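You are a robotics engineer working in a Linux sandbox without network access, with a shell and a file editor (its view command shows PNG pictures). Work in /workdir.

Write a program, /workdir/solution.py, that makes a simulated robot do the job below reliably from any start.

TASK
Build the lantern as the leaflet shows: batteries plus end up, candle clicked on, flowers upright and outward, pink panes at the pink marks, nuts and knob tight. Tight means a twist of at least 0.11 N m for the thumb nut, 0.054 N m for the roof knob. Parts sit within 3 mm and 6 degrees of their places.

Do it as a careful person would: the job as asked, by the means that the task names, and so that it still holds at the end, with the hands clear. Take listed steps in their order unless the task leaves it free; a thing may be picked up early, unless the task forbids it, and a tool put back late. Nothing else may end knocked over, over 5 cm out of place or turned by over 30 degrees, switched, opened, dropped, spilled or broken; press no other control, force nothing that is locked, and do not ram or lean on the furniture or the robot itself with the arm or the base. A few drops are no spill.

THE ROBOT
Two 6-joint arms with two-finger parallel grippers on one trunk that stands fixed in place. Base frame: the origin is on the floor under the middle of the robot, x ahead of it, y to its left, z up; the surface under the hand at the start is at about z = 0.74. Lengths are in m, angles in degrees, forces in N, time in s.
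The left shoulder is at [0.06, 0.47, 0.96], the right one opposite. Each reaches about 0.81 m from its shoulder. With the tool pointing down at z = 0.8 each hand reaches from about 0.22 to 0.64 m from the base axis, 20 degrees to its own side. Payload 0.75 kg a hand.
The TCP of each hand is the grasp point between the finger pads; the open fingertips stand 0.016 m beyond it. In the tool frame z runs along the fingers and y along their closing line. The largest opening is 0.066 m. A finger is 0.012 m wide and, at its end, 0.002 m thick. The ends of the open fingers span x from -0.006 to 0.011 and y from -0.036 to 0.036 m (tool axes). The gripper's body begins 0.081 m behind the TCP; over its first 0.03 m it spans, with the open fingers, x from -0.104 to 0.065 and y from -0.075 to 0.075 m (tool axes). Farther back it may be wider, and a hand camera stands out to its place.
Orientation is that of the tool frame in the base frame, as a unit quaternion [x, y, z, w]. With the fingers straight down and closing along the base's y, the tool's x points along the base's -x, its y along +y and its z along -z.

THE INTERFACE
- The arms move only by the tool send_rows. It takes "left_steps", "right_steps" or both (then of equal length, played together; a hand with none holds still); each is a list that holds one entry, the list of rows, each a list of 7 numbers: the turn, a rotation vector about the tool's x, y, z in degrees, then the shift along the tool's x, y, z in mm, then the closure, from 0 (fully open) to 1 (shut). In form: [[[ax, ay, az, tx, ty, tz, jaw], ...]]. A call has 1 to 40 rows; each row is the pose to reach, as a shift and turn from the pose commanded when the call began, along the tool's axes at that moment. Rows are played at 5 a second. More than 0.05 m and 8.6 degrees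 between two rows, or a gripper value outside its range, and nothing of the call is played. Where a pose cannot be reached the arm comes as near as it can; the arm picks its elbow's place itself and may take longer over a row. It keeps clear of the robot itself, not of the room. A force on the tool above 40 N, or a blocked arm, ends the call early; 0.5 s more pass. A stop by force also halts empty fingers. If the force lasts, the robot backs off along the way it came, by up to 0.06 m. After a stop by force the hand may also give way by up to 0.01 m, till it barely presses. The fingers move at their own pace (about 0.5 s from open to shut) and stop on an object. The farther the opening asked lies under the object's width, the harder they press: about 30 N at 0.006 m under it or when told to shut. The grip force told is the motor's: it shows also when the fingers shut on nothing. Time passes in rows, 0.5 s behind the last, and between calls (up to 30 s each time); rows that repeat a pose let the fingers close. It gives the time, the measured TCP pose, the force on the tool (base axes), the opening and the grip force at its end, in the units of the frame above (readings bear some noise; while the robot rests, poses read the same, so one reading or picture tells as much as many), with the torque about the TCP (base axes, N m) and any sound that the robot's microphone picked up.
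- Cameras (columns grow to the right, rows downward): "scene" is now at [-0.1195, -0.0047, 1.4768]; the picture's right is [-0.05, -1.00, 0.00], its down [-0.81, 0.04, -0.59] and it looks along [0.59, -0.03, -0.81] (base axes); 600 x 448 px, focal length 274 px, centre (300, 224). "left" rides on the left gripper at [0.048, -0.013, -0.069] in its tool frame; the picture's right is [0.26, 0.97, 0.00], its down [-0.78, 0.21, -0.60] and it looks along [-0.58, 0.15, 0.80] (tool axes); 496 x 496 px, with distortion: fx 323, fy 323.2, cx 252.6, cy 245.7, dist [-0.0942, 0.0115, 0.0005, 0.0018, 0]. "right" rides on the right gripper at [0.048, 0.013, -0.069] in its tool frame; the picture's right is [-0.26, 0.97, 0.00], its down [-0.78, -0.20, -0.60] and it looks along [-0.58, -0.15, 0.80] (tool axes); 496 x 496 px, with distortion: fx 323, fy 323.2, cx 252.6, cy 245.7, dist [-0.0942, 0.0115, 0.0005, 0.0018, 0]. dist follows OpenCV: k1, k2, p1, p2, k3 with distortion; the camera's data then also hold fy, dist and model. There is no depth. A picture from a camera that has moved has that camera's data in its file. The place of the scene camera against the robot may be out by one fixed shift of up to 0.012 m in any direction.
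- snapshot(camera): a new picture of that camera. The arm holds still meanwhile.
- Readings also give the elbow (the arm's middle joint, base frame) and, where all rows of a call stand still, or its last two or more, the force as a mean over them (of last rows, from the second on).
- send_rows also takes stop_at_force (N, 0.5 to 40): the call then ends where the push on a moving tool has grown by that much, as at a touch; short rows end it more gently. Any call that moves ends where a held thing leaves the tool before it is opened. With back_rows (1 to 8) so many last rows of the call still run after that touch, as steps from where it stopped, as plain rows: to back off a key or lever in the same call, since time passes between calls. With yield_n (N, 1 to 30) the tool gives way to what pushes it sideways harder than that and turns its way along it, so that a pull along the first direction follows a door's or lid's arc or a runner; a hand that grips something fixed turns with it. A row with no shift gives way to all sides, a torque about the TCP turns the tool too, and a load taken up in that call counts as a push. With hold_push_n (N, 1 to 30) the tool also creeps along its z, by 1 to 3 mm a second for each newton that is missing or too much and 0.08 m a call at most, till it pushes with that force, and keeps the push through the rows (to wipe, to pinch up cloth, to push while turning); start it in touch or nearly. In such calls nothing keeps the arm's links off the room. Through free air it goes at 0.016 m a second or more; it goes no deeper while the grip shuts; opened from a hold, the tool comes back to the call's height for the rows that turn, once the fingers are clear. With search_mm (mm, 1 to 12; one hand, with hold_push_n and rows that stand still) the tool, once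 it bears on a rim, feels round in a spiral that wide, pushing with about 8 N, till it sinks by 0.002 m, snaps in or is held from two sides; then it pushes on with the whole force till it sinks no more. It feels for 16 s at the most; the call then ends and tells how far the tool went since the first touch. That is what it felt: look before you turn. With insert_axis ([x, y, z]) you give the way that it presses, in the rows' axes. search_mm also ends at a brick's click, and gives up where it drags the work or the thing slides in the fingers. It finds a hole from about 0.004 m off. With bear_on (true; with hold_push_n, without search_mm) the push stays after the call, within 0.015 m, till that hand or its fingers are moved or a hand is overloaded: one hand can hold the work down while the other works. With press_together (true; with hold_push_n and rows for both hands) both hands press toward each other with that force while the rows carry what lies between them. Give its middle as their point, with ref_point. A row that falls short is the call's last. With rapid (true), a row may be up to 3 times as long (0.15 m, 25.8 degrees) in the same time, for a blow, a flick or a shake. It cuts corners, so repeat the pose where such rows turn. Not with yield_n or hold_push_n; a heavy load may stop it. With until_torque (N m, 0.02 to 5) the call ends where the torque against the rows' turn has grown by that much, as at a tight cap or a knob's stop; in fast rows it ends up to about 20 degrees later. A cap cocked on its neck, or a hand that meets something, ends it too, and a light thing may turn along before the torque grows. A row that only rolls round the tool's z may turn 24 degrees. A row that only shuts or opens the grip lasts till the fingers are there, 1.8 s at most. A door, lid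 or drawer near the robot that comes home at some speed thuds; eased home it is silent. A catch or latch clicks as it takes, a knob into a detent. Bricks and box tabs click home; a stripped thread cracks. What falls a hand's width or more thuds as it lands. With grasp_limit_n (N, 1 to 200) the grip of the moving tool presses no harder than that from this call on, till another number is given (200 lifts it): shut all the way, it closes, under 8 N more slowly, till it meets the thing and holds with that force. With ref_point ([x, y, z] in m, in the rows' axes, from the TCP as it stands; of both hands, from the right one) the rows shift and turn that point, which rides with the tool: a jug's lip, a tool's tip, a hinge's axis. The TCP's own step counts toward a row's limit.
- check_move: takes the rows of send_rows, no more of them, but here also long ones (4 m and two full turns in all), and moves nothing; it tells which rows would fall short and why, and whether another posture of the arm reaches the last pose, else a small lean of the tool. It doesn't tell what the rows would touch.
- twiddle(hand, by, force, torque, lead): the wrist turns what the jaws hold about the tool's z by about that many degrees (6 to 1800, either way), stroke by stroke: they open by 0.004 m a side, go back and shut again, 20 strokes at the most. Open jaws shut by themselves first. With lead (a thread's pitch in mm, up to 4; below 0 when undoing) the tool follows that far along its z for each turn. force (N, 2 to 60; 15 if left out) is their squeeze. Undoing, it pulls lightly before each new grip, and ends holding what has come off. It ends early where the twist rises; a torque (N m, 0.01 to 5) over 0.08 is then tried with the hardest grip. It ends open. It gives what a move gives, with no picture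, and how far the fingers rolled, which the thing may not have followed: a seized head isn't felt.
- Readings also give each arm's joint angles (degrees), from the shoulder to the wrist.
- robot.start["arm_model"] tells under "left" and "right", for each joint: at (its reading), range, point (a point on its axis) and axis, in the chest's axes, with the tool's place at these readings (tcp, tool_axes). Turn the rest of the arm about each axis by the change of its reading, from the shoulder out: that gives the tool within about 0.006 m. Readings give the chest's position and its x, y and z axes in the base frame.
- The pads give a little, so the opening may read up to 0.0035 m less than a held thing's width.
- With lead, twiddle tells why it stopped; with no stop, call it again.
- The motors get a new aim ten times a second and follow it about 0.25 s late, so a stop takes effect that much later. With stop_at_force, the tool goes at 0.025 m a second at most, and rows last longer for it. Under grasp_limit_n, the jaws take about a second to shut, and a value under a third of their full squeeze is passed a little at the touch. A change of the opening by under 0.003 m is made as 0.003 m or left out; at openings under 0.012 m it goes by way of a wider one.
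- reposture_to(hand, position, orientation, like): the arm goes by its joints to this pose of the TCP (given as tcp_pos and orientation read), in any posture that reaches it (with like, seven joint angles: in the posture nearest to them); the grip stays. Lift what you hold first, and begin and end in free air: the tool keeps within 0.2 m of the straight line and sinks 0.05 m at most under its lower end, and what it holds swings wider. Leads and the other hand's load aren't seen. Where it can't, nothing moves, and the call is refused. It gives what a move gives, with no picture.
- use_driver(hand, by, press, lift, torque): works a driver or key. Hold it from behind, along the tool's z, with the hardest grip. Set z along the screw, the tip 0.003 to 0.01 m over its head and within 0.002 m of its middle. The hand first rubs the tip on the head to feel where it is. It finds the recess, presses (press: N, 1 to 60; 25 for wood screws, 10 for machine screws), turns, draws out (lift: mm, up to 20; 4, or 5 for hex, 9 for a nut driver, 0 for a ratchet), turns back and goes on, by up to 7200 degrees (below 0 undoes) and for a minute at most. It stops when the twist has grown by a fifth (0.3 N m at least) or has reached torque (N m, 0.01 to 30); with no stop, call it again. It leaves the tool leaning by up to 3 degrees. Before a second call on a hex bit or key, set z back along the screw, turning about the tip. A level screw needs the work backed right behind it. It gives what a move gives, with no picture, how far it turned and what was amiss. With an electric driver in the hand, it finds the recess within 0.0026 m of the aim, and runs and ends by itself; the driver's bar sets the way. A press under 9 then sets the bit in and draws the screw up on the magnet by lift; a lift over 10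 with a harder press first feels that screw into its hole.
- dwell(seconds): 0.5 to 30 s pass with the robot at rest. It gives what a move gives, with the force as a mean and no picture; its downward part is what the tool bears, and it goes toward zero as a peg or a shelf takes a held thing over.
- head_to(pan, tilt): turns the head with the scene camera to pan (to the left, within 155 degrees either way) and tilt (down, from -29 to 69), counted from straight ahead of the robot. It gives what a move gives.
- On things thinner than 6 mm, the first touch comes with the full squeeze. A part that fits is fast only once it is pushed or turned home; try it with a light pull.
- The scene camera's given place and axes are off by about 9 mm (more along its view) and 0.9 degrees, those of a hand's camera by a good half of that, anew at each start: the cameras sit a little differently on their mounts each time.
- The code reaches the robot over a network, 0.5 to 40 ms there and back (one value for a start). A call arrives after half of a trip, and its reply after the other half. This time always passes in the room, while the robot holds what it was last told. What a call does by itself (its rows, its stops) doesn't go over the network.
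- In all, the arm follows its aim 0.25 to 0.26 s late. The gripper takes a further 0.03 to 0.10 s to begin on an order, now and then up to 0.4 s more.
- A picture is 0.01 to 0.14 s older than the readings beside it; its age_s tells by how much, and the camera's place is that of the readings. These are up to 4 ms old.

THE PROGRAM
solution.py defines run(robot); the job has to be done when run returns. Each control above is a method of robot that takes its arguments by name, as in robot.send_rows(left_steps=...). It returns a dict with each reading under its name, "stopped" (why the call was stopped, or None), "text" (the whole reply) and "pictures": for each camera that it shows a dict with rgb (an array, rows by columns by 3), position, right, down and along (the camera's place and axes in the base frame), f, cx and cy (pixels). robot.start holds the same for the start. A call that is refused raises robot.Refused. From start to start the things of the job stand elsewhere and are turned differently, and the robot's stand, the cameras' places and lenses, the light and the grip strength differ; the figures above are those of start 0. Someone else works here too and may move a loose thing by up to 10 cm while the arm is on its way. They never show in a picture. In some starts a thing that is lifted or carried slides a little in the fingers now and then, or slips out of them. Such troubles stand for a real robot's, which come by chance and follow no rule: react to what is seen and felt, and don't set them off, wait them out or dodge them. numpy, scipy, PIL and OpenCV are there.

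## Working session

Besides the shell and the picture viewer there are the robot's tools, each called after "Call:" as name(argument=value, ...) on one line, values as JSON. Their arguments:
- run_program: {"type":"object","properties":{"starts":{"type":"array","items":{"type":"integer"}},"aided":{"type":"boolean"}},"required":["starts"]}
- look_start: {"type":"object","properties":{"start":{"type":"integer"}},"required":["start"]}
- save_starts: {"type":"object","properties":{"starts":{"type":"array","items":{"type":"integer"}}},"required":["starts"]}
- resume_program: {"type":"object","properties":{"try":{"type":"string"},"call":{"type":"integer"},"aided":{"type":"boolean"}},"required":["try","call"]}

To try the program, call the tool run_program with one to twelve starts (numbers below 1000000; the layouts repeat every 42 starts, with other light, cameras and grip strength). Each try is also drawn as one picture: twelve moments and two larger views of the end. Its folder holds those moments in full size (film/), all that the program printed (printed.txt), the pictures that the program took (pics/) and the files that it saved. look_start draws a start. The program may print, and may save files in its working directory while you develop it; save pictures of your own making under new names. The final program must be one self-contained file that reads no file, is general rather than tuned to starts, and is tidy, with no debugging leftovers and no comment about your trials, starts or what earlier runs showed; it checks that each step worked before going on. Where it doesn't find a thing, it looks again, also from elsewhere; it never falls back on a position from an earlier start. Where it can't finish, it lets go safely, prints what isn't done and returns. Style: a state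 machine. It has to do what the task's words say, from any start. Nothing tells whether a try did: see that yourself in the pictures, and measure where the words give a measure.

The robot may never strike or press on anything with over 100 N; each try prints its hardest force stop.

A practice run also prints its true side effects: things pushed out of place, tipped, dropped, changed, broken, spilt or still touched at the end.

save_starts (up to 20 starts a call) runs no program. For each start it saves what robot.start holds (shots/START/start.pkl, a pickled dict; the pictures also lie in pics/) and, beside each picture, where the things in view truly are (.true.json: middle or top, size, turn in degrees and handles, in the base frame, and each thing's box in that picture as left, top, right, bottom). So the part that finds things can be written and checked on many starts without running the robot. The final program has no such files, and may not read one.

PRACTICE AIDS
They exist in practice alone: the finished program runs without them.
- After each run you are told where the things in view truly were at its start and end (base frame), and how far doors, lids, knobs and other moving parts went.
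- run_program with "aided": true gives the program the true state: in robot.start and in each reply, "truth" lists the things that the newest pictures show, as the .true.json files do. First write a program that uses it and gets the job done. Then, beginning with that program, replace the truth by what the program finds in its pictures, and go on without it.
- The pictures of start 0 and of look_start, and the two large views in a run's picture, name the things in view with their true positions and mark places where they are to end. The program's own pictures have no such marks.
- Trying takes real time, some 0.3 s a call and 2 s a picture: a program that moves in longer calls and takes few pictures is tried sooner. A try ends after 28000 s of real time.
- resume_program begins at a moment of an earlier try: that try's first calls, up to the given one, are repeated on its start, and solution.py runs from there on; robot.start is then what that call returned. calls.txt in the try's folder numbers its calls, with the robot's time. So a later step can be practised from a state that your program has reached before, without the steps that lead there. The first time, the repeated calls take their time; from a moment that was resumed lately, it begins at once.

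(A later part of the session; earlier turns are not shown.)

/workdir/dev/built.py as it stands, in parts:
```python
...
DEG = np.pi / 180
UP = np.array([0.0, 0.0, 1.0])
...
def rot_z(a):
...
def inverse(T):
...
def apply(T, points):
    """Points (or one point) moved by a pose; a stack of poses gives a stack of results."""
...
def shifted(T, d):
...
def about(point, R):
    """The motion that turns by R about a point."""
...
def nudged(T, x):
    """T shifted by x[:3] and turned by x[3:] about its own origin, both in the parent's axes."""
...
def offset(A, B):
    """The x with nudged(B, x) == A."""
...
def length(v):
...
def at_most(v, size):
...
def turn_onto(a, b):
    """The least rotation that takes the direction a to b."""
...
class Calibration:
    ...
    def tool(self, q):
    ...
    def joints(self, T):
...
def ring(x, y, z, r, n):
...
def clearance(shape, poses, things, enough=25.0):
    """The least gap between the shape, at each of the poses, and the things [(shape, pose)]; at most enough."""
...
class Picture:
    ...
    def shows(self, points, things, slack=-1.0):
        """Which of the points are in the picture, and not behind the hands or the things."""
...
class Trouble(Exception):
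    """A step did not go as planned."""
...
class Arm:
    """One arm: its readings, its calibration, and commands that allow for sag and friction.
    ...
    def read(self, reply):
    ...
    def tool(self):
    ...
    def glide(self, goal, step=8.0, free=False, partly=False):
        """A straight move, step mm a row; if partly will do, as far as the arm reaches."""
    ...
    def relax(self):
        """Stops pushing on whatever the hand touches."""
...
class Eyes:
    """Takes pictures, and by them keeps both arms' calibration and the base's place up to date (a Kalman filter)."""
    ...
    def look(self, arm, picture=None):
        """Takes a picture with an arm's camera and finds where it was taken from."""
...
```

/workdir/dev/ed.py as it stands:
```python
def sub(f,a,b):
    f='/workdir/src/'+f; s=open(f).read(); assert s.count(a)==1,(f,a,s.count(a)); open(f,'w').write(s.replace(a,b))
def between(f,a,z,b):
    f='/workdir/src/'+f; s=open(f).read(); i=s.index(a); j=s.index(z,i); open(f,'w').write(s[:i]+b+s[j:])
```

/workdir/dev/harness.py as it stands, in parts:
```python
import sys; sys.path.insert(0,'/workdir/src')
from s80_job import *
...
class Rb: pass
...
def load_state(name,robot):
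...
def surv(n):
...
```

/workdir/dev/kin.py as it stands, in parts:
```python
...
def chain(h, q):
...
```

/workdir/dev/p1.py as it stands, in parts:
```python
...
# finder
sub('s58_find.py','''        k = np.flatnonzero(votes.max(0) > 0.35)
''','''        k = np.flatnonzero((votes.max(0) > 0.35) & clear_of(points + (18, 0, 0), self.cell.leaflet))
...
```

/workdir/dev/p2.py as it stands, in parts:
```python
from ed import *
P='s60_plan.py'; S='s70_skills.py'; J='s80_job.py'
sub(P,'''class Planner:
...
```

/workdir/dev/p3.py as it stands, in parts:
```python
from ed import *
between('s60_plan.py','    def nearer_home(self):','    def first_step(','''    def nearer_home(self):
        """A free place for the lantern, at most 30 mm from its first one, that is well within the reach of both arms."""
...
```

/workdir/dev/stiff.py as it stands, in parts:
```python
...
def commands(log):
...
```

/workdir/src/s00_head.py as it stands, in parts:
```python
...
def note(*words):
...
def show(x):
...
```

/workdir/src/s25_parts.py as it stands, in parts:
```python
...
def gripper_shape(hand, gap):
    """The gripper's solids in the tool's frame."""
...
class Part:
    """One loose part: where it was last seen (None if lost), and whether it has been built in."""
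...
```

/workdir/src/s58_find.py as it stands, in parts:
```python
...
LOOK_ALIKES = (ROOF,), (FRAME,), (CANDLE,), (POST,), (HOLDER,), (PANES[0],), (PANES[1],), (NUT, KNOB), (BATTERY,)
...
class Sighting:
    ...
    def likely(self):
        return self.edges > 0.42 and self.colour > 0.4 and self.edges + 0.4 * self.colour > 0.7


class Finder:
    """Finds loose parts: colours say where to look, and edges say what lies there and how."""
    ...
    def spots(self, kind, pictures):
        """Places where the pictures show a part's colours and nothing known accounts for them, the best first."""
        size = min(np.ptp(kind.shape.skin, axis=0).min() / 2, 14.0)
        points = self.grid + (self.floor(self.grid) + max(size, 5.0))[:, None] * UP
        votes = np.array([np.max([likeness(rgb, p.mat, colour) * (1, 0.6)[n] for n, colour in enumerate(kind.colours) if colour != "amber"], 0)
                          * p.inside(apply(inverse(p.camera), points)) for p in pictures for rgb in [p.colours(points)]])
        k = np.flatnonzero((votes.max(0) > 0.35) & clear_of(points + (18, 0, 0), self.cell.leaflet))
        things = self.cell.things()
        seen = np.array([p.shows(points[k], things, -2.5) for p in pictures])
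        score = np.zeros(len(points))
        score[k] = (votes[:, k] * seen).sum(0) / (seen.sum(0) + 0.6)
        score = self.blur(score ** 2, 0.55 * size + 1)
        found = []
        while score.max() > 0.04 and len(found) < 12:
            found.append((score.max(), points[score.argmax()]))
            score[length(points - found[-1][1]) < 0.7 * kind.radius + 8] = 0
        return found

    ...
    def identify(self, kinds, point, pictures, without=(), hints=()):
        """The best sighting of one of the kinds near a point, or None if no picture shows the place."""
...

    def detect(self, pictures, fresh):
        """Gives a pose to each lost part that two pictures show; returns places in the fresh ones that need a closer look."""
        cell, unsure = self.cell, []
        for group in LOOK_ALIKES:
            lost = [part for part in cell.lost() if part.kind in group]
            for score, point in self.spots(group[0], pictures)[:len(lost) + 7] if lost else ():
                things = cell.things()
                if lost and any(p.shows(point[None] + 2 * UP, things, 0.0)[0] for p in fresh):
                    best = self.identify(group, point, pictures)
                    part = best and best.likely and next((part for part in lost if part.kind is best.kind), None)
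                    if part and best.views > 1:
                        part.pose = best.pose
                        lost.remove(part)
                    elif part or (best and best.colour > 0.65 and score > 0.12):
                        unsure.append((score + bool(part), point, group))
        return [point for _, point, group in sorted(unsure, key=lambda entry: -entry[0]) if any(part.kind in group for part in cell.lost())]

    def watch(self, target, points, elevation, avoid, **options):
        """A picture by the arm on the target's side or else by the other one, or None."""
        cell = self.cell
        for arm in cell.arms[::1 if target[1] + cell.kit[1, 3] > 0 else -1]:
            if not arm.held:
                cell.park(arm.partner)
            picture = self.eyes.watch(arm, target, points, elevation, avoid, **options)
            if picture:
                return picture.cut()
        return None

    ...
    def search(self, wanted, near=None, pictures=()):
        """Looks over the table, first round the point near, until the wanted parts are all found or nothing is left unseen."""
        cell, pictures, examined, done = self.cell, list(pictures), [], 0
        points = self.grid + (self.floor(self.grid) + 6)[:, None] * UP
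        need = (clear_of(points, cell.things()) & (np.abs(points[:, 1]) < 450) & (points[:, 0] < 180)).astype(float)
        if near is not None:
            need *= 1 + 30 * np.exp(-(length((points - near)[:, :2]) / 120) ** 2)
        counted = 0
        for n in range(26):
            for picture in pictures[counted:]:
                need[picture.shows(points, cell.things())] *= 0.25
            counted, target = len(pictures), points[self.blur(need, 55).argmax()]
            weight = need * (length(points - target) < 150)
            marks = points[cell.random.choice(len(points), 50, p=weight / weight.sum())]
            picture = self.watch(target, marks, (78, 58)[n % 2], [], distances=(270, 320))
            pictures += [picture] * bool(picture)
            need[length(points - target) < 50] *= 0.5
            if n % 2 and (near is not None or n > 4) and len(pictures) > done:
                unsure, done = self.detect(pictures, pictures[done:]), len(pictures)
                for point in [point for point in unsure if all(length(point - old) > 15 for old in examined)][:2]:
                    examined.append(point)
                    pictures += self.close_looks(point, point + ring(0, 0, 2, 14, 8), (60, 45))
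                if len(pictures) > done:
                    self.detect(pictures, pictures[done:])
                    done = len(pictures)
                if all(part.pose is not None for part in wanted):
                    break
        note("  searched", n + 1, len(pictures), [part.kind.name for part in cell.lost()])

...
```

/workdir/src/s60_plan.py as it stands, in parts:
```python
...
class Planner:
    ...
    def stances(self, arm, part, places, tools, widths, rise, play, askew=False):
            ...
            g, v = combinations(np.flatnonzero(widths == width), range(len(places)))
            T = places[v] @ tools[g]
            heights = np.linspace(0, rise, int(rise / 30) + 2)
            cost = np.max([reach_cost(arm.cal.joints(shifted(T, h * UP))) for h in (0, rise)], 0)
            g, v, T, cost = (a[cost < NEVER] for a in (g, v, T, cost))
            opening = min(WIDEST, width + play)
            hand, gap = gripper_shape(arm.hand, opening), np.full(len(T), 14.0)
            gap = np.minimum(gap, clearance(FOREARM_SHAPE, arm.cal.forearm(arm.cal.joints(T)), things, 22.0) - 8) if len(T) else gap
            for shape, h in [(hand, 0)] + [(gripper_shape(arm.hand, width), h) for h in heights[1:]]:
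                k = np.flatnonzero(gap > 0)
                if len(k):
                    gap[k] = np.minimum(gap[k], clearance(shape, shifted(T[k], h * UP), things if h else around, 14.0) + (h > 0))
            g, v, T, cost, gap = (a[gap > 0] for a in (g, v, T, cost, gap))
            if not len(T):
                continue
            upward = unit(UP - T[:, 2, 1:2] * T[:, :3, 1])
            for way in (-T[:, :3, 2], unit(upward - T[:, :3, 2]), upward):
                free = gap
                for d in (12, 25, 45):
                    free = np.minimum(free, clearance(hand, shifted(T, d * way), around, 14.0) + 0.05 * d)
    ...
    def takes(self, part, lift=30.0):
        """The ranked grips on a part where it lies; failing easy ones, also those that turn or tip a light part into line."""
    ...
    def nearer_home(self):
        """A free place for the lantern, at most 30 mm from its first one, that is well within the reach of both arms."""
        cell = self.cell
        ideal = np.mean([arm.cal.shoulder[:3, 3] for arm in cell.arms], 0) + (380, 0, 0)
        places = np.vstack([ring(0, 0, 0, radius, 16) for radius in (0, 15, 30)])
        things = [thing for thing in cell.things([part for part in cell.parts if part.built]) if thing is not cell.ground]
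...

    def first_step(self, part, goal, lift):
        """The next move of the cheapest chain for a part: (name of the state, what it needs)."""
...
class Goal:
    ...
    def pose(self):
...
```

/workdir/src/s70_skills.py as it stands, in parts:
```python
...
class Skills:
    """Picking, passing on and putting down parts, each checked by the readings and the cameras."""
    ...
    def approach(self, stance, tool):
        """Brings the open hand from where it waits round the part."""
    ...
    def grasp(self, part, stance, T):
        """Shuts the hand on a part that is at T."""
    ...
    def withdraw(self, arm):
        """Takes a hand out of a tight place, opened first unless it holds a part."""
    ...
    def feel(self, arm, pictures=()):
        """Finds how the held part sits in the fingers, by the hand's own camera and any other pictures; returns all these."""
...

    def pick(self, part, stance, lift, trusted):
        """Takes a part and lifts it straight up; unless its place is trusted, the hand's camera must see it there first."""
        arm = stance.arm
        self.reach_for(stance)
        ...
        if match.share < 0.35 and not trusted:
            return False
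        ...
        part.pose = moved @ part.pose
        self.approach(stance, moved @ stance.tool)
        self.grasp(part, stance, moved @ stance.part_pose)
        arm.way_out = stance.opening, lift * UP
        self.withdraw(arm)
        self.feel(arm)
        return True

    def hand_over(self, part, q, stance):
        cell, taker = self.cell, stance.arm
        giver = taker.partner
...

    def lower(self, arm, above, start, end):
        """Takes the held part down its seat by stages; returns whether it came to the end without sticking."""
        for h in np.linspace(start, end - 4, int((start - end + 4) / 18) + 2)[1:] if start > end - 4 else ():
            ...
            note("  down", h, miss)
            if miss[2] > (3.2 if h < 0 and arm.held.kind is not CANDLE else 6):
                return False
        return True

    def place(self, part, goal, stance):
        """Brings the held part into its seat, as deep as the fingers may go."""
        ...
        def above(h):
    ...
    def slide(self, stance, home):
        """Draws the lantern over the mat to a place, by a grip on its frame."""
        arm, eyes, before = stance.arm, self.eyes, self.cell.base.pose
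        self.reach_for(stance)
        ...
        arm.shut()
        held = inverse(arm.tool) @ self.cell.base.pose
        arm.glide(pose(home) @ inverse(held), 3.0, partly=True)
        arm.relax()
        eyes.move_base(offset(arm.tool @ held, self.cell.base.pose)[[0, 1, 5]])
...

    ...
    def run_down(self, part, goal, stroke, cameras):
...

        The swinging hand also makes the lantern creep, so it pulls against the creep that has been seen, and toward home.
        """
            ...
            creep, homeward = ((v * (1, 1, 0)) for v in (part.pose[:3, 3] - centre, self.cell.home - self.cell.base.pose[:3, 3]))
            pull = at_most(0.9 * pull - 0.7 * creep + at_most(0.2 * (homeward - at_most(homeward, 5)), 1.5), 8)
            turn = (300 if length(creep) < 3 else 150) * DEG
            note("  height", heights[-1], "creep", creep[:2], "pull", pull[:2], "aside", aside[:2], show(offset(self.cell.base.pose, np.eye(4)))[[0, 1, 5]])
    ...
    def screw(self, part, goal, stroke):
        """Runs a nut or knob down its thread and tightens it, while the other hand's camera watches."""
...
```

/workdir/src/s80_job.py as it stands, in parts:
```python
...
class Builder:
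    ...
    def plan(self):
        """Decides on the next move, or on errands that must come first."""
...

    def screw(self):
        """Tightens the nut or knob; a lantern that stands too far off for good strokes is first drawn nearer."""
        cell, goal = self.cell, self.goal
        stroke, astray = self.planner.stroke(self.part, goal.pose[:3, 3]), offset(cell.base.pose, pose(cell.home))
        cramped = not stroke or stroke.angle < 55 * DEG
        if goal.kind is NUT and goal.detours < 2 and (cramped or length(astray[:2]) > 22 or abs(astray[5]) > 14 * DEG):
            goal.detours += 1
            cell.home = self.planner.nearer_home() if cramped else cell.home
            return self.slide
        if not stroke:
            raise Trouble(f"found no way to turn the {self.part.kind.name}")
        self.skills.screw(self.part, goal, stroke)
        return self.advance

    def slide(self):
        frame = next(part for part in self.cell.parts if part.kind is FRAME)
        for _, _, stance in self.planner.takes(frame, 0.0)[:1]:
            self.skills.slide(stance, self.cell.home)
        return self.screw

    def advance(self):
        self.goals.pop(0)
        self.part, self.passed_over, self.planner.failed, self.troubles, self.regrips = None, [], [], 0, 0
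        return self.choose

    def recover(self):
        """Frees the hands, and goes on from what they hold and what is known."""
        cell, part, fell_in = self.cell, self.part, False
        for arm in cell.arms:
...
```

```bash
cd /workdir/dev; cat > e45.py <<'E'
from ed import *
# 1
sub('s60_plan.py','''            for shape, h in [(hand, 0)] + [(gripper_shape(arm.hand, width), h) for h in heights[1:]]:
                k = np.flatnonzero(gap > 0)
                if len(k):
                    gap[k] = np.minimum(gap[k], clearance(shape, shifted(T[k], h * UP), things if h else around, 14.0) + (h > 0))
''','''            for shape, h, others, slack in [(hand, 0, around, 0)] + [(gripper_shape(arm.hand, width), h, things, 1) for h in heights]:
                k = np.flatnonzero(gap > 0)
                if len(k):
                    gap[k] = np.minimum(gap[k], clearance(shape, shifted(T[k], h * UP), others, 14.0) + slack)
''')
sub('s60_plan.py','at most 30 mm from its first one','at most 22 mm from its first one')
sub('s60_plan.py','for radius in (0, 15, 30)])','for radius in (0, 11, 22)])')
# 2
sub('s70_skills.py','''    def pick(self, part, stance, lift, trusted):
''','''    def draw_out(self, arm, tool, rises):
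        """Lifts the held part by stages over a pose of the tool; where it jams, the hand gives way before it goes on."""
        for rise in (*rises, rises[-1], rises[-1]):
            arm.glide(shifted(tool, rise * UP), 5.5 if rise == rises[-1] else 3.0, partly=True)
            if arm.cal.tool(arm.aim)[2, 3] - arm.tool[2, 3] > (14 if rise == rises[-1] else 8):
                note("  jammed", rise, arm.miss(tool, PAD))
                arm.relax()
            elif rise == rises[-1]:
                arm.way_out = None
                return
        arm.held = None
        raise Trouble("a part does not come out")

    def pick(self, part, stance, lift, trusted):
''')
sub('s70_skills.py','''        self.approach(stance, moved @ stance.tool)
        self.grasp(part, stance, moved @ stance.part_pose)
        arm.way_out = stance.opening, lift * UP
        self.withdraw(arm)
        self.feel(arm)
''','''        self.approach(stance, moved @ stance.tool)
        self.grasp(part, stance, moved @ stance.part_pose)
        if part.kind in PANES and part.pose[2, 2] > np.cos(6 * DEG):
            righting = about(part.pose[:3, 3], turn_onto(part.pose[:3, 2], UP))
            self.draw_out(arm, righting @ moved @ stance.tool, (6, 12, 18, lift))
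        else:
            self.draw_out(arm, arm.cal.tool(arm.aim), (lift,))
        self.feel(arm)
''')
sub('s70_skills.py','''        """Takes a part and lifts it straight up; unless its place is trusted, the hand's camera must see it there first."""
''','''        """Takes a part and lifts it; unless its place is trusted, the hand's camera must see it there first.

        A pane leans in its slot, where it jams unless it is stood upright as it rises.
        """
''')
# 3
sub('s70_skills.py','''    def lower(self, arm, above, start, end):
''','''    def jiggle(self, arm, seat):
        """Works a part that has stopped just short into its seat: a post by turning it, anything else by shifting it."""
        point = apply(seat, arm.grip[:3, 3])
        turns = [about(point, rot_z(angle * DEG)) for angle in (-4, 4, -8, 8, -12, 12)]
        for move in turns if arm.held.kind is POST else pose(ring(0, 0, 0, 4, 4)[[0, 2, 1, 3]]):
            arm.glide(move @ shifted(seat, -2 * UP), 2.0, partly=True)
            note("  jiggle", arm.miss(seat, arm.grip[:3, 3]))
            if arm.miss(seat, arm.grip[:3, 3])[2] < 3.2:
                arm.glide(move @ shifted(seat, -4 * UP), 2.0, partly=True)
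                return True
        return False

    def lower(self, arm, above, start, end):
''')
sub('s70_skills.py','''            if miss[2] > (3.2 if h < 0 and arm.held.kind is not CANDLE else 6):
                return False
''','''            last = h < 0 and arm.held.kind is not CANDLE
            if miss[2] > (3.2 if last else 6):
                return last and miss[2] < 10 and self.jiggle(arm, above(end))
''')
# 5
sub('s58_find.py','''        return self.edges > 0.42 and self.colour > 0.4 and self.edges + 0.4 * self.colour > 0.7
''','''        return self.edges > 0.42 and self.colour > (0.25 if self.edges > 0.72 else 0.4) and self.edges + 0.4 * self.colour > 0.7
''')
# 6
sub('s58_find.py','len(found) < 12:','len(found) < 24:')
between('s58_find.py','    def detect(self, pictures, fresh):','    def watch(self','''    def detect(self, pictures, fresh, tried):
        """Gives a pose to each lost part that two pictures show; returns places that need a closer look.

        Spots that are on the list of those tried come last, and only if a fresh picture shows them.
        """
        cell, unsure = self.cell, []
        for group in LOOK_ALIKES:
            lost = [part for part in cell.lost() if part.kind in group]
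            spots = [(sum(kinds is group and length(point - old) < 10 for kinds, old in tried), score, point)
                     for score, point in (self.spots(group[0], pictures) if lost else ())]
            budget = len(lost) + 7
            for tries, score, point in sorted(spots, key=lambda spot: spot[0]):
                things = cell.things()
                if lost and budget and any(p.shows(point[None] + 2 * UP, things, 0.0)[0] for p in (fresh if tries else pictures)):
                    budget -= 1
                    tried.append((group, point))
                    best = self.identify(group, point, pictures)
                    part = best and best.likely and next((part for part in lost if part.kind is best.kind), None)
                    if part and best.views > 1:
                        part.pose = best.pose
                        lost.remove(part)
                    elif part or (best and best.colour > 0.65 and score > 0.12):
                        unsure.append((score + bool(part), point, group))
        return [point for _, point, group in sorted(unsure, key=lambda entry: -entry[0]) if any(part.kind in group for part in cell.lost())]

''')
sub('s58_find.py','cell, pictures, examined, done = self.cell, list(pictures), [], 0','cell, pictures, tried, examined, done = self.cell, list(pictures), [], [], 0')
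sub('s58_find.py','self.detect(pictures, pictures[done:]), len(pictures)','self.detect(pictures, pictures[done:], tried), len(pictures)')
sub('s58_find.py','''                    self.detect(pictures, pictures[done:])
''','''                    self.detect(pictures, pictures[done:], tried)
''')
# 7
sub('s70_skills.py','''        """Draws the lantern over the mat to a place, by a grip on its frame."""
''','''        """Draws the lantern over the mat to a place, by a grip on its frame; the soft arm has to aim beyond that place."""
''')
sub('s70_skills.py','''        held = inverse(arm.tool) @ self.cell.base.pose
        arm.glide(pose(home) @ inverse(held), 3.0, partly=True)
''','''        held, beyond = inverse(arm.tool) @ self.cell.base.pose, np.zeros(6)
        for _ in range(4):
            stopped = arm.glide(nudged(pose(home), beyond) @ inverse(held), 3.0, partly=True)
            miss = offset(arm.tool @ held, pose(home))
            note("  drawn", show(miss), show(beyond), arm.force)
            if stopped or (length(miss[:2]) < 6 and abs(miss[5]) < 4 * DEG) or abs(miss[2]) > 5 or length(miss[3:5]) > 4 * DEG:
                break
            beyond -= 0.7 * miss * (1, 1, 0, 0, 0, 1)
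            beyond = np.r_[at_most(beyond[:3], 28), at_most(beyond[3:], 8 * DEG)]
''')
# 8
sub('s70_skills.py','''            pull = at_most(0.9 * pull - 0.7 * creep + at_most(0.2 * (homeward - at_most(homeward, 5)), 1.5), 8)
''','''            pull = at_most(0.9 * pull - 0.7 * creep + at_most(0.2 * (homeward - at_most(homeward, 5)), 1.5), 8) * (part.kind is NUT)
''')
sub('s70_skills.py','The swinging hand also makes the lantern creep, so it pulls against','The swinging hand also makes the lantern creep, so it pulls a nut against')
between('s80_job.py','    def screw(self):','    def recover(self):','''    def screw(self):
        """Tightens the nut or knob; a lantern that stands too far off for good strokes is first drawn nearer."""
        goal = self.goal
        stroke = self.planner.stroke(self.part, goal.pose[:3, 3])
        if goal.kind is NUT and goal.detours < (1 if stroke else 3) and not (stroke and stroke.angle > 55 * DEG):
            goal.detours += 1
            self.cell.home = self.planner.nearer_home()
            return self.slide
        if not stroke:
            raise Trouble(f"found no way to turn the {self.part.kind.name}")
        self.skills.screw(self.part, goal, stroke)
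        return self.advance

    def slide(self):
        frame = next(part for part in self.cell.parts if part.kind is FRAME)
        for _, _, stance in self.planner.takes(frame, 0.0)[:1]:
            self.skills.slide(stance, self.cell.home)
        return self.screw if self.part else self.choose

    def advance(self):
        """Goes on to the next goal; a lantern that has crept far while a nut was turned is first drawn back."""
        base, done = self.cell.base.pose, self.goals.pop(0)
        self.part, self.passed_over, self.planner.failed, self.troubles, self.regrips = None, [], [], 0, 0
        astray = offset(base, pose(self.cell.home))
        crept = length(astray[:2]) > 22 or length(base[:2, 3]) > 34 or abs(astray[5]) > 15 * DEG
        return self.slide if done.kind is NUT and crept else self.choose

''')
E
python e45.py; sed -n '/def draw_out/,/def hand_over/p' ../src/s70_skills.py
```

```text
    def draw_out(self, arm, tool, rises):
        """Lifts the held part by stages over a pose of the tool; where it jams, the hand gives way before it goes on."""
        for rise in (*rises, rises[-1], rises[-1]):
            arm.glide(shifted(tool, rise * UP), 5.5 if rise == rises[-1] else 3.0, partly=True)
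            if arm.cal.tool(arm.aim)[2, 3] - arm.tool[2, 3] > (14 if rise == rises[-1] else 8):
                note("  jammed", rise, arm.miss(tool, PAD))
                arm.relax()
            elif rise == rises[-1]:
                arm.way_out = None
                return
        arm.held = None
        raise Trouble("a part does not come out")

    def pick(self, part, stance, lift, trusted):
        """Takes a part and lifts it; unless its place is trusted, the hand's camera must see it there first.

        A pane leans in its slot, where it jams unless it is stood upright as it rises.
        """
        arm = stance.arm
        self.reach_for(stance)
        match = self.eyes.measure(part, [self.eyes.look(arm)], part.pose, spread((1.5, 1.5, 0.5), (1, 1, 1.5)))
        note("  before grasp", match.share, match.count, show(offset(match.pose, part.pose)))
        if match.share < 0.35 and not trusted:
            return False
        moved = match.pose @ inverse(part.pose) if match.share > 0.45 else np.eye(4)
        part.pose = moved @ part.pose
        self.approach(stance, moved @ stance.tool)
        self.grasp(part, stance, moved @ stance.part_pose)
        if part.kind in PANES and part.pose[2, 2] > np.cos(6 * DEG):
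            righting = about(part.pose[:3, 3], turn_onto(part.pose[:3, 2], UP))
            self.draw_out(arm, righting @ moved @ stance.tool, (6, 12, 18, lift))
        else:
            self.draw_out(arm, arm.cal.tool(arm.aim), (lift,))
        self.feel(arm)
        return True

    def hand_over(self, part, q, stance):
```

```bash
cd /workdir/dev; cat > e45b.py <<'E'
from ed import *
between('s70_skills.py','    def draw_out(self','    def pick(self','''    def draw_out(self, stance, tool, rises):
        """Lifts the held part by stages over a pose of the tool; where it jams, the hand gives way before it goes on."""
        arm = stance.arm
        for rise in (*rises, rises[-1], rises[-1]):
            arm.glide(shifted(tool, rise * UP), 5.5 if rise == rises[-1] else 3.0, partly=True)
            risen = arm.miss(tool, PAD)[2]
            if rise - risen > (14 if rise == rises[-1] else 8):
                note("  jammed", rise, arm.miss(tool, PAD), arm.force)
                arm.relax()
            elif rise == rises[-1]:
                break
        if risen < 10:
            arm.held, arm.way_out = None, (stance.opening, 45 * stance.way)
            raise Trouble("a part does not come up")
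        arm.way_out = None

''')
sub('s70_skills.py','self.draw_out(arm, righting','self.draw_out(stance, righting')
sub('s70_skills.py','self.draw_out(arm, arm.cal','self.draw_out(stance, arm.cal')
sub('s70_skills.py','(-4, 4, -8, 8, -12, 12)','(-4, 4, -8, 8)')
E
python e45b.py; cat plantest.py; cat droptest.py | head -40; nproc
```

```text
from harness import *
import s80_job
def layout(n):
    st,T=shot(n); rb=Rb(); rb.start=st; rb.n=0; b=Builder(rb); cell=b.cell; kit=kit_of(T); sc=Picture(st['pictures']['scene']); find_kit(sc)
    cell.lay_out(pose(kit),find_leaflet(sc))
    for a in cell.arms: a.q=a.aim=cell.rest_posture(a)
    for t in T:
        k=KINDS[t['name']]; p=next((p for p in cell.lost() if p.kind is k),None)
        if p:
            p.pose=true_pose(t,kit); c=np.array(t['centre'])*1e3-kit
            if 3<t['tilt']<60:
                h=np.pi if c[0]<-195 else 0 if c[0]>125 else np.sign(c[1])*np.pi/2; R=rot_z(h)@rot_y(t['tilt']*DEG)@rot_z(-h)@p.pose[:3,:3]; p.pose=pose(c-R[:,2]*t['size'][2]*500,R)
    return b
def hold(part,st):
    a=st.arm; a.partner.held=None if a.partner.held is part else a.partner.held
    a.held,a.width,a.gap,a.grip=part,st.width,st.width,inverse(st.tool)@st.part_pose
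def simulate(b,last=99):
    cell=b.cell; out=[]; s80_job.note=lambda *a:None; state=b.choose; word=''; n=0
    while b.goals and n<last:
        t=time.time(); name=state.__name__
        try:
            if name=='choose':
                word=b.goal.kind.name[-4:]+':'
                if not b.candidates(): p=cell.loose(b.goal.kind)[0]; p.pose,p.built=b.goal.pose,True; b.advance(); continue
                state=state()
            elif name=='inspect': state=b.plan
            elif name=='plan':
                state=state()
                if state.__name__=='pick' and isinstance(b.goal,Goal): word+=f'{b.planner.chain[0]:.1f}'
            elif name=='pick': hold(b.part,b.move); word+=b.move.arm.hand[0].upper()+(f'({b.move.cost:.0f})' if b.move.cost>4 else ''); state=b.plan
            elif name=='hand_over': hold(b.part,b.move[1]); word+='h'; state=b.plan
            elif name=='set_down':
                b.part.pose=b.move.part_pose; b.move.arm.held=None; word+=f's{b.part.middle.round().astype(int).tolist()}'.replace(' ',''); b.goal.done=True; state=b.plan
            elif name=='place':
                b.part.pose=b.goal.pose; b.part.built=b.goal.parent.kind is not STAND; b.move.arm.held=None; word+=(f'p({b.move.cost:.0f})' if b.move.cost>3.5 else '')+(f'd{b.goal.drop}' if b.goal.drop>24 else ''); state=b.advance
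            elif name=='advance': out.append(word); n+=1; state=state()
        except Trouble as e:
            word+=f'FAIL{b.part.middle.round()}{e}'; out.append(word); n+=1
            for a in cell.arms: a.held=None
            if isinstance(b.goal,Goal): b.part.pose,b.part.built=b.goal.pose,True
            state=b.advance()
        if time.time()-t>6: word+=f'<{time.time()-t:.0f}s>'
    return out
if __name__=='__main__':
  for n in map(int,sys.argv[1:]):
    b=layout(n); t0=time.time(); out=simulate(b)
    print(n,' '.join(out),f'{time.time()-t0:.0f}s',flush=True)
"""Plans for parts lying anyhow, anywhere, at their stage of the build."""
from plantest import *
import copy
rng=np.random.default_rng(int(sys.argv[1])); names=sys.argv[3:]
for it in range(int(sys.argv[2])):
    n=int(rng.integers(42)); b=layout(n); cell=b.cell; kind=KINDS[names[it%len(names)]]
    skip=rng.integers(sum(g.kind is kind for g in b.goals))
    while b.goal.kind is not kind or skip:
        skip-=b.goal.kind is kind
        c=cell.loose(b.goal.kind); p=next((p for p in c if p.pose is not None),c[0]); p.pose,p.built=b.goal.pose,True; b.advance()
    part=next((p for p in cell.loose(kind) if p.pose is not None),None)
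    if not part: continue
    things=[t for t in cell.things([part]) if t is not cell.ground]; c0=part.middle
    for _ in range(200):
        r=int(rng.integers(1,len(kind.rests))) if kind is not ROOF and rng.random()<.75 else 0
        c=c0*(1,1,0)*rng.uniform(.6,1)+np.r_[rng.normal(0,35,2),0]
        T=pose(c,rot_z(rng.uniform(0,7))@kind.rests[r])@pose(-kind.middle); sk=apply(T,part.shape.skin); fl=b.finder.floor(sk)
        if np.ptp(fl)>0 or fl[0]>1 or c[0]<-235: continue
        T=shifted(T,(fl[0]-sk[:,2].min())*UP)
        if clearance(part.shape,T,things)[0]<.5: continue
        d=rot_z(rng.uniform(0,7))[:,0]; g=clearance(part.shape,shifted(T,np.arange(0,40,1.)[:,None]*d),things)
        touch=(g<.5).any()
        if touch: T=shifted(T,d*(np.argmax(g<.5)-1))
        break
    part.pose=T; b.goal.part=part; t=time.time(); goal=b.goal; out=[]
    while b.goals and goal in b.goals and len(out)<5: out+=simulate(b,1)
    print(n,kind.name,'rest',r,'touch' if touch else '',apply(T,kind.middle).round(),' '.join(out),f'{time.time()-t:.0f}s',flush=True)
2
```

```bash
cd /workdir/dev; export OMP_NUM_THREADS=1 OPENBLAS_NUM_THREADS=1; (timeout 560 python plantest.py 0 6 10 11 13 14 17 > /tmp/pa.txt 2>&1 &  timeout 560 python plantest.py 15 16 18 35 38 19 20 > /tmp/pb.txt 2>&1; wait); cat /tmp/pa.txt /tmp/pb.txt | cut -c1-330
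```

```text
leaflet 0.58 [175.33  79.54  -0.02   0.01  -0.02  -5.76]
0 lder:9.7Rs[-145,-110,23]3.2R ndle:1.9R post:1.4L post:2.8L post:0.6L post:1.2L pane:7.1Rh pane:0.6R pane:2.4R pane:0.6R rame:1.1L  nut:2.3R  nut:1.9R  nut:1.9R  nut:1.7R roof:0.4L 11s
leaflet 0.68 [197.6   51.97   0.03   0.01   0.07   0.65]
6 lder:4.8Rp(4) tery:0.6L ndle:5.7Rh post:1.4L post:2.8L post:0.6L post:1.1L pane:7.1Rh pane:0.6R pane:2.4R pane:0.6R rame:1.1L  nut:2.2L  nut:1.9R  nut:1.9R roof:0.4L 10s
leaflet 0.56 [213.8    7.4    0.18   0.01  -0.13  -4.02]
10 lder:4.4R tery:0.6L tery:7.3Rh ndle:6.2Rh post:1.4L post:2.8L post:0.6L post:1.1L pane:7.1Rh pane:0.6R pane:2.4R pane:0.6R rame:1.1L  nut:2.3R  nut:1.9R roof:0.4L 11s
leaflet 0.64 [219.02 -15.28   0.2    0.01  -0.16  -7.15]
11 lder:3.4R tery:0.6L tery:1.0R ndle:1.2R post:1.4L post:2.8L post:0.6L post:1.2L pane:7.1Rh pane:0.6R pane:2.4R pane:0.6R rame:1.1L  nut:2.3L  nut:1.9R roof:0.4L 9s
leaflet 0.6 [226.45 -46.43  -0.13  -0.01   0.04   6.73]
13 lder:2.3L tery:1.0R tery:6.0R(4) ndle:1.3R post:1.4L post:2.8L post:0.6L post:1.1L pane:7.1Rh pane:0.6R pane:2.4R pane:0.6R rame:1.1L  nut:2.3R  nut:1.9R roof:0.4L 9s
leaflet 0.71 [228.41  38.56   0.19   0.01  -0.15  -1.92]
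14 lder:5.9Rp(5) tery:1.0R tery:0.9R ndle:4.0R post:8.5Lh post:6.3Lh post:0.8L post:5.5Lh pane:14.6Rhh pane:0.6R pane:1.9R pane:0.7R rame:2.4L  nut:2.3R  nut:1.9R roof:0.7L 9s
leaflet 0.78 [176.51  58.96  -0.12   0.04   0.29   6.99]
17 lder:3.2R tery:2.9R tery:3.3L ndle:1.5R post:8.5Lh post:6.3Lh post:0.8L post:5.5Lh pane:14.6Rhh pane:0.6R pane:1.9R pane:0.7R rame:2.4L  nut:2.2R  nut:1.9R roof:0.6R 9s
leaflet 0.53 [199.09 -69.25  -0.11   0.02   0.24   9.2 ]
15 lder:3.6R tery:0.7L tery:1.0R ndle:3.0R post:1.4L post:2.8L post:0.6L post:1.1L pane:7.1Rh pane:0.6R pane:2.4R pane:0.6R rame:1.1L  nut:2.2L  nut:1.9R roof:0.4L 9s
leaflet 0.71 [216.6   24.55   0.06  -0.     0.07  15.79]
16 lder:3.3R tery:0.8L tery:0.9R ndle:1.2R post:1.4L post:2.8L post:0.6L post:1.1L pane:7.1Rh pane:0.6R pane:2.4R pane:0.6R rame:1.1L  nut:2.3R  nut:4.4L roof:0.4L 9s
leaflet 0.8 [226.8    9.35   0.18   0.    -0.21  -5.42]
18 lder:5.9Rp(5) tery:1.3R tery:1.2R ndle:1.7R post:8.5Lh post:6.3Lh post:0.8L post:5.5Lh pane:14.6Rhh pane:0.6R pane:1.9R pane:0.7R rame:2.4L  nut:2.2R  nut:1.9R roof:0.7L 8s
leaflet 0.46 [192.4    6.74   0.03   0.01   0.06  11.5 ]
35 lder:4.3R tery:1.4R tery:1.4L ndle:2.1R post:2.4L post:6.8Lh post:0.7L post:1.8L pane:7.8Rhd36 pane:1.2R pane:4.8Rp(4) pane:1.0R rame:1.3L  nut:2.8R  nut:1.9R roof:0.5L 8s
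leaflet 0.73 [214.61  78.79   0.08   0.03  -0.25 -13.29]
38 lder:4.1L tery:1.6L post:Ls[-25,175,60] tery:5.6L ndle:1.3R post:2.0L post:7.1Lh post:0.7L post:1.8L pane:7.8Rhd36 pane:1.2R pane:4.8Rp(4) pane:1.0R rame:1.3L  nut:2.8R  nut:2.3R roof:0.5L 8s
leaflet 0.56 [201.3   13.47   0.15   0.01  -0.13  -0.4 ]
19 lder:7.0Rp(5) tery:1.1R ndle:1.5R post:8.5Lh post:6.3Lh post:0.8L post:5.5Lh pane:14.6Rhh pane:0.6R pane:1.9R pane:0.7R rame:2.4L  nut:2.3R  nut:2.0R  nut:1.9R roof:0.5R 9s
leaflet 0.55 [193.59 -11.17  -0.22   0.03   0.19  -3.02]
20 lder:6.4Rh tery:1.0R tery:0.9R ndle:1.2R post:1.4L post:2.8L post:0.6L post:1.1L pane:7.1Rh pane:0.6R pane:2.4R pane:0.6R rame:1.1L  nut:2.3R  nut:1.9R roof:0.4L 10s
```

```bash
cd /workdir/dev; export OMP_NUM_THREADS=1 OPENBLAS_NUM_THREADS=1; mkdir -p /tmp/old; cp harness.py plantest.py show.py /tmp/old/; sed -i "s#'/workdir/src'#'/workdir/dev/src_bak4'#" /tmp/old/harness.py; cd /tmp/old; PYTHONPATH=/workdir/dev timeout 500 python plantest.py 0 6 10 13 14 17 35 38 19 20 | grep -v leaflet | cut -c1-330
```

```text
Traceback (most recent call last):
  File "/tmp/old/plantest.py", line 1, in <module>
    from harness import *
  File "/tmp/old/harness.py", line 2, in <module>
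    from s80_job import *
  File "/workdir/dev/src_bak4/s80_job.py", line 1, in <module>
    from s70_skills import *
  File "/workdir/dev/src_bak4/s70_skills.py", line 1, in <module>
    from s60_plan import *
  File "/workdir/dev/src_bak4/s60_plan.py", line 1, in <module>
    from s58_find import *
  File "/workdir/dev/src_bak4/s58_find.py", line 1, in <module>
    from s57_eyes import *
  File "/workdir/dev/src_bak4/s57_eyes.py", line 1, in <module>
    from s55_cell import *
  File "/workdir/dev/src_bak4/s55_cell.py", line 1, in <module>
    from s50_arm import *
  File "/workdir/dev/src_bak4/s50_arm.py", line 1, in <module>
    from s30_vision import *
  File "/workdir/dev/src_bak4/s30_vision.py", line 1, in <module>
    from s25_parts import *
  File "/workdir/dev/src_bak4/s25_parts.py", line 1, in <module>
    from s20_shape import *
  File "/workdir/dev/src_bak4/s20_shape.py", line 1, in <module>
    from s10_kinematics import *
  File "/workdir/dev/src_bak4/s10_kinematics.py", line 1, in <module>
    from s00_head import *
  File "/workdir/dev/src_bak4/s00_head.py", line 10, in <module>
    import cv2
ModuleNotFoundError: No module named 'cv2'
```

```bash
export OMP_NUM_THREADS=1 OPENBLAS_NUM_THREADS=1; echo $PYTHONPATH; cp /workdir/dev/*.py /tmp/old/; cd /tmp/old; sed -i "s#'/workdir/src'#'/workdir/dev/src_bak4'#" harness.py; timeout 500 python plantest.py 0 6 10 13 14 17 35 38 19 20 | grep -v leaflet | cut -c1-330
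```

```text
0 lder:9.7Rs[-145,-110,23]3.2R ndle:1.9R post:1.4L post:2.8L post:0.6L post:1.2L pane:6.5Rh pane:0.6R pane:2.0R pane:0.5R rame:1.0L  nut:2.3R  nut:1.9R  nut:1.9R  nut:1.7R roof:0.4L 9s
6 lder:4.8Rp(4) tery:0.6L ndle:5.7Rh post:1.4L post:2.8L post:0.6L post:1.1L pane:6.5Rh pane:0.6R pane:2.0R pane:0.5R rame:1.0L  nut:2.1L  nut:1.9R  nut:1.8R roof:0.4L 8s
10 lder:4.4R tery:0.6L tery:7.3Rh ndle:6.2Rh post:1.4L post:2.8L post:0.6L post:1.1L pane:6.5Rh pane:0.6R pane:2.0R pane:0.5R rame:1.0L  nut:2.3R  nut:1.8R roof:0.4L 9s
13 lder:2.3L tery:1.0R tery:6.0R(4) ndle:1.3R post:1.4L post:2.8L post:0.6L post:1.1L pane:6.5Rh pane:0.6R pane:2.0R pane:0.5R rame:1.0L  nut:2.3R  nut:1.9R roof:0.4L 7s
14 lder:5.9Rp(5) tery:1.0R tery:0.9R ndle:4.0R post:8.5Lh post:6.3Lh post:0.8L post:5.5Lh pane:14.1Rhh pane:0.6R pane:1.7R pane:0.7R rame:2.3L  nut:2.3R  nut:1.8R roof:0.7L 7s
17 lder:3.2R tery:2.9R tery:3.0L ndle:1.5R post:8.5Lh post:6.3Lh post:0.8L post:5.5Lh pane:14.1Rhh pane:0.6R pane:1.7R pane:0.7R rame:2.3L  nut:2.2R  nut:1.8R roof:0.6R 7s
35 lder:4.3R tery:1.4R tery:1.4L ndle:2.1R post:2.4L post:6.8Lh post:0.7L post:1.8L pane:8.0Rh pane:1.2R pane:3.7R pane:1.0R rame:1.3L  nut:2.8R  nut:1.9R roof:0.5L 7s
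38 lder:4.1L tery:1.6L post:Ls[-25,175,60] tery:5.6L ndle:1.3R post:2.0L post:7.1Lh post:0.7L post:1.8L pane:8.0Rh pane:1.2R pane:3.7R pane:1.0R rame:1.3L  nut:2.8R  nut:2.3R roof:0.5L 6s
19 lder:7.0Rp(5) tery:1.1R ndle:1.5R post:8.5Lh post:6.3Lh post:0.8L post:5.5Lh pane:14.1Rhh pane:0.6R pane:1.7R pane:0.7R rame:2.3L  nut:2.3R  nut:1.9R  nut:1.8R roof:0.5R 8s
20 lder:6.4Rh tery:1.0R tery:0.9R ndle:1.2R post:1.4L post:2.8L post:0.6L post:1.1L pane:6.5Rh pane:0.6R pane:2.0R pane:0.5R rame:1.0L  nut:2.3R  nut:1.8R roof:0.4L 9s
```

```bash
cd /workdir/dev; export OMP_NUM_THREADS=1 OPENBLAS_NUM_THREADS=1; cat > e45c.py <<'E'
from ed import *
sub('s60_plan.py','''            for shape, h, others, slack in [(hand, 0, around, 0)] + [(gripper_shape(arm.hand, width), h, things, 1) for h in heights]:
                k = np.flatnonzero(gap > 0)
                if len(k):
                    gap[k] = np.minimum(gap[k], clearance(shape, shifted(T[k], h * UP), others, 14.0) + slack)
''','''            for shape, h in [(hand, 0)] + [(gripper_shape(arm.hand, width), h) for h in heights]:
                k = np.flatnonzero(gap > 0)
                if len(k):
                    room = clearance(shape, shifted(T[k], h * UP), around if shape is hand else things, 14.0)
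                    gap[k] = np.minimum(gap[k], room if shape is hand else room + 1 if h else 3 * room)
''')
E
python e45c.py; grep -n "battery" ../runs/044_start101/printed.txt | grep "\] \|Trouble" | head -40; grep -n "def gripper_shape" -B2 -A12 ../src/s25_parts.py
```

```text
29:[52] inspect battery holder
31:[60] plan battery holder
33:[60] pick battery holder
38:[70] plan battery holder
40:[70] place battery holder
47:[90] verify battery holder
50:[92] advance battery holder
53:[92] inspect battery
55:[100] plan battery
57:[100] pick battery
62:[110] plan battery
64:[110] place battery
69:[125] verify battery
72:[127] advance battery
75:[127] inspect battery
77:[136] plan battery
79:[136] pick battery
84:[145] plan battery
86:[145] place battery
103:Trouble: the battery does not go in
104:[186] recover battery
106:[187] plan battery
108:[187] place battery
125:Trouble: the battery does not go in
126:[225] recover battery
128:[226] plan battery
130:[226] place battery
149:Trouble: the battery does not go in
150:[269] recover battery
152:[270] plan battery
154:[270] place battery
171:Trouble: the battery does not go in
172:[312] recover battery
174:[313] plan battery
176:[313] place battery
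181:[330] verify battery
184:[332] advance battery
20-
21-
22:def gripper_shape(hand, gap):
23-    """The gripper's solids in the tool's frame."""
24-    key = hand, round(gap * 5) / 5
25-    if key not in GRIPPERS:
26-        if len(GRIPPERS) > 80:
27-            GRIPPERS.clear()
28-        shape = GRIPPERS[key] = Shape()
29-        for side in (-1, 1):
30-            def finger(points):
31-                return (np.array(points, float) + (0, key[1] / 2, 0)) * (1, side, 1)
32-            shape.solid(finger([(x, y, FINGERTIP) for x in (-1.7, 8.3) for y in (0, 1.8)]
33-                               + [(x, y, -51) for x in (-26, 21.5) for y in (6.6, 31)]))
34-            shape.solid(finger(np.vstack([cuboid((-28, 23), (6.6, 31), (-51, -56)), cuboid((-17, 17), (2, 28), (-82,))])), 7)
```

```bash
cd /workdir/dev; export OMP_NUM_THREADS=1 OPENBLAS_NUM_THREADS=1; cat > t_bat.py <<'E'
from harness import *
rb=Rb(); rb.n=0
for ck in (136,145):
    b=load_state(f'/workdir/runs/044_start101/ck{ck}.pkl',rb)
    name,mv=b.planner.first_step(b.part,b.goal,30.)
    st=b.planner.chain[1][1]
    if not isinstance(st,Stance): st=st[1]
    print(ck,name,b.planner.chain[0],b.planner.chain[1][0],b.goal.drop,st.tool[:3,2],st.tool[:3,1],st.cost,clearance(gripper_shape(st.arm.hand,14),st.tool,b.cell.things([b.part]),14.))
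E
python t_bat.py; cp t_bat.py /tmp/old; (cd /tmp/old; python t_bat.py);  python plantest.py 0 14 35 | grep -v leaflet | cut -c1-330
```

```text
136 pick 3.0470440101526073 place 24 [-0.01 -0.87 -0.5 ] [ 1.   -0.01  0.  ] 2.731343430530371 [6.35]
145 place 3.8659500286755257 place 24 [-0.01 -0.69 -0.73] [ 1.   -0.01 -0.  ] 3.8659500286755257 [6.33]
136 pick 2.8893311676828994 place 24 [ 0.55 -0.33 -0.77] [0.51 0.86 0.  ] 2.6001630187694698 [-1.93]
145 place 2.5180558801363206 place 24 [ 0.59 -0.35 -0.73] [ 0.51  0.86 -0.  ] 2.5180558801363206 [-2.13]
0 lder:9.7Rs[-145,-110,23]3.2R ndle:1.9R post:1.4L post:2.8L post:0.6L post:1.2L pane:6.5Rh pane:0.6R pane:2.0R pane:0.5R rame:1.0L  nut:2.3R  nut:1.9R  nut:1.9R  nut:1.7R roof:0.4L 11s
14 lder:5.9Rp(5) tery:1.0R tery:0.9R ndle:4.0R post:8.5Lh post:6.3Lh post:0.8L post:5.5Lh pane:14.1Rhh pane:0.6R pane:1.7R pane:0.7R rame:2.3L  nut:2.3R  nut:1.8R roof:0.7L 9s
35 lder:4.3R tery:1.4R tery:1.4L ndle:2.1R post:2.4L post:6.8Lh post:0.7L post:1.8L pane:8.5Rh pane:1.2R pane:4.2R pane:1.0R rame:1.3L  nut:2.8R  nut:1.9R roof:0.5L 8s
```

```bash
cd /workdir/dev; export OMP_NUM_THREADS=1 OPENBLAS_NUM_THREADS=1; cat > t_mock.py <<'E'
from harness import *
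import re
rb=Rb(); rb.n=0
def send(self,commands,jaw=None,**o):
    self.command=commands[-1]
    if not STUCK[0]: self.q=self.aim.copy()
STUCK=[False]; Arm.send=send; Arm.reaches=lambda *a:True
Eyes.look=lambda *a:None; Skills.feel=lambda *a:[]
class M: share=0.4; count=0; 
def meas(self,part,*a): m=M(); m.pose=part.pose; return m
Eyes.measure=meas
def shut(self,force=200): self.gap=W[0]
Arm.shut=shut; W=[3]
txt=open('/workdir/runs/044_start119/printed.txt').read()
n=[int(x) for x in re.findall(r'\[(\d+)\] pick blue pane',txt)][0]
b=load_state(f'/workdir/runs/044_start119/ck{n}.pkl',rb); s=b.plan(); print(s.__name__); a=b.move.arm
s=s(); print(s.__name__,a.way_out,show(offset(a.tool@a.grip,b.part.pose)))
b=load_state(f'/workdir/runs/044_start119/ck{n}.pkl',rb); s=b.plan(); a=b.move.arm
g=Skills.grasp
def g2(*x): g(*x); STUCK[0]=True
Skills.grasp=g2
try: s()
except Trouble as e: print('T',e,a.held,a.way_out)
Skills.grasp=g; STUCK[0]=False
b=load_state('/workdir/runs/044_start86/ck600.pkl',rb); b.plan(); st=b.move; a=st.arm; a.q=a.aim=a.cal.joints(shifted(st.tool,6*UP)); STUCK[0]=True
print(b.skills.lower(a,lambda h:shifted(st.tool,h*UP),6,0)); STUCK[0]=False
a.q=a.aim=a.cal.joints(shifted(st.tool,6*UP)); print(b.skills.jiggle(a,st.tool))
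b=load_state('/workdir/runs/044_start101/ck1087.pkl',rb); W[0]=30; s=b.screw(); print(s.__name__,b.cell.home); s=s(); print(s.__name__); print(b.planner.stroke(b.part,b.goal.pose[:3,3]).angle/DEG); print(b.advance().__name__)
E
python t_mock.py; python build.py | tail -8; cat > t_det.py <<'E'
from harness import *
d,cell,eyes,pics,parts=surv(3); f=Finder(cell,eyes); tried=[]; t=time.time()
import s58_find; s58_find.note=lambda *a:None
print(len(f.detect(pics,pics,tried)),len(tried),[p.kind.name for p in cell.lost()],time.time()-t)
print(len(f.detect(pics,pics[-2:],tried)),len(tried),[p.kind.name for p in cell.lost()],time.time()-t)
E
python t_det.py; cat /workdir/solution.py
```

```text
  chain 1.25 place right 24
pick
  before grasp 0.4 0 [0. 0. 0. 0. 0. 0.]
  approach miss [0. 0. 0.]
  gap 3 of 3.0
plan None [-0.   -0.   32.    0.05  2.92 -0.  ]
  chain 1.25 place right 24
  before grasp 0.4 0 [0. 0. 0. 0. 0. 0.]
  approach miss [0. 0. 0.]
  gap 3 of 3.0
  jammed 12 [-5.25  0.09 -0.13] [ 1.3 -0.6  2.8]
  jammed 18 [-5.25  0.09 -0.13] [ 1.3 -0.6  2.8]
  jammed 32.0 [-5.25  0.09 -0.13] [ 1.3 -0.6  2.8]
  jammed 32.0 [-5.25  0.09 -0.13] [ 1.3 -0.6  2.8]
  jammed 32.0 [-5.25  0.09 -0.13] [ 1.3 -0.6  2.8]
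T a part does not come up None (np.float64(17.0), array([-2.29, -0.  , 44.94]))
  chain 1.76 place left 0.0
  down -4.0 [0. 0. 6.]
  jiggle [0. 0. 6.]
  jiggle [0. 0. 6.]
  jiggle [0. 0. 6.]
  jiggle [0. 0. 6.]
False
  jiggle [-0. -0. -2.]
True
slide [-20.33   8.42   0.  ]
  approach miss [0. 0. 0.]
  drawn [ 0.  0.  0. -0. -0.  0.] [0. 0. 0. 0. 0. 0.] [ 8.   9.5 -2.6]
  slid [-20.33   8.42   0.  ] [-20.33   8.42   0.  ]
screw
74.99999999999999
choose
undefined set()
unused []
unread attrs []
2781 lines; longest 148 ; over 140: 6
0 0 [] 3.719329833984375e-05
0 0 [] 7.2479248046875e-05
import sys; sys.path.insert(0, '/workdir/dev')
from harness import *
def run(robot):
    dev_run(robot, resume=None, until=None)
```

```bash
cd /workdir/dev; export OMP_NUM_THREADS=1 OPENBLAS_NUM_THREADS=1; cat > t_det.py <<'E'
from harness import *
import s58_find; s58_find.note=lambda *a:None
for n in (3,11,22):
    d,cell,eyes,pics,parts=surv(n); f=Finder(cell,eyes); tried=[]; t=time.time()
    cell.parts=cell.parts[:10]+[Part(kind, None) for kind in (HOLDER, BATTERY, BATTERY, CANDLE, NUT, NUT, NUT, NUT, ROOF, KNOB)]
    print(len(cell.lost()),len(f.detect(pics,pics,tried)),len(tried),[p.kind.name for p in cell.lost()],time.time()-t)
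    print(len(f.detect(pics,pics[-2:],tried)),len(tried),[p.kind.name for p in cell.lost()],time.time()-t)
E
python t_det.py
```

```text
Traceback (most recent call last):
  File "/workdir/dev/t_det.py", line 6, in <module>
    print(len(cell.lost()),len(f.detect(pics,pics,tried)),len(tried),[p.kind.name for p in cell.lost()],time.time()-t)
                               ~~~~~~~~^^^^^^^^^^^^^^^^^
  File "/workdir/src/s58_find.py", line 172, in detect
    for score, point in (self.spots(group[0], pictures) if lost else ())]
                         ~~~~~~~~~~^^^^^^^^^^^^^^^^^^^^
  File "/workdir/src/s58_find.py", line 84, in spots
    k = np.flatnonzero((votes.max(0) > 0.35) & clear_of(points + (18, 0, 0), self.cell.leaflet))
                                                                             ^^^^^^^^^^^^^^^^^
AttributeError: 'Cell' object has no attribute 'leaflet'
```

```bash
cd /workdir/dev; export OMP_NUM_THREADS=1 OPENBLAS_NUM_THREADS=1; sed -i 's/f=Finder(cell,eyes);/f=Finder(cell,eyes); cell.leaflet=cell.fixed[3:];/' t_det.py; python t_det.py
```

```text
10 0 10 [] 7.4520204067230225
0 10 [] 7.452060222625732
10 0 12 [] 9.142812013626099
0 12 [] 9.142843961715698
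10 0 10 [] 7.215606212615967
0 10 [] 7.21563720703125
```

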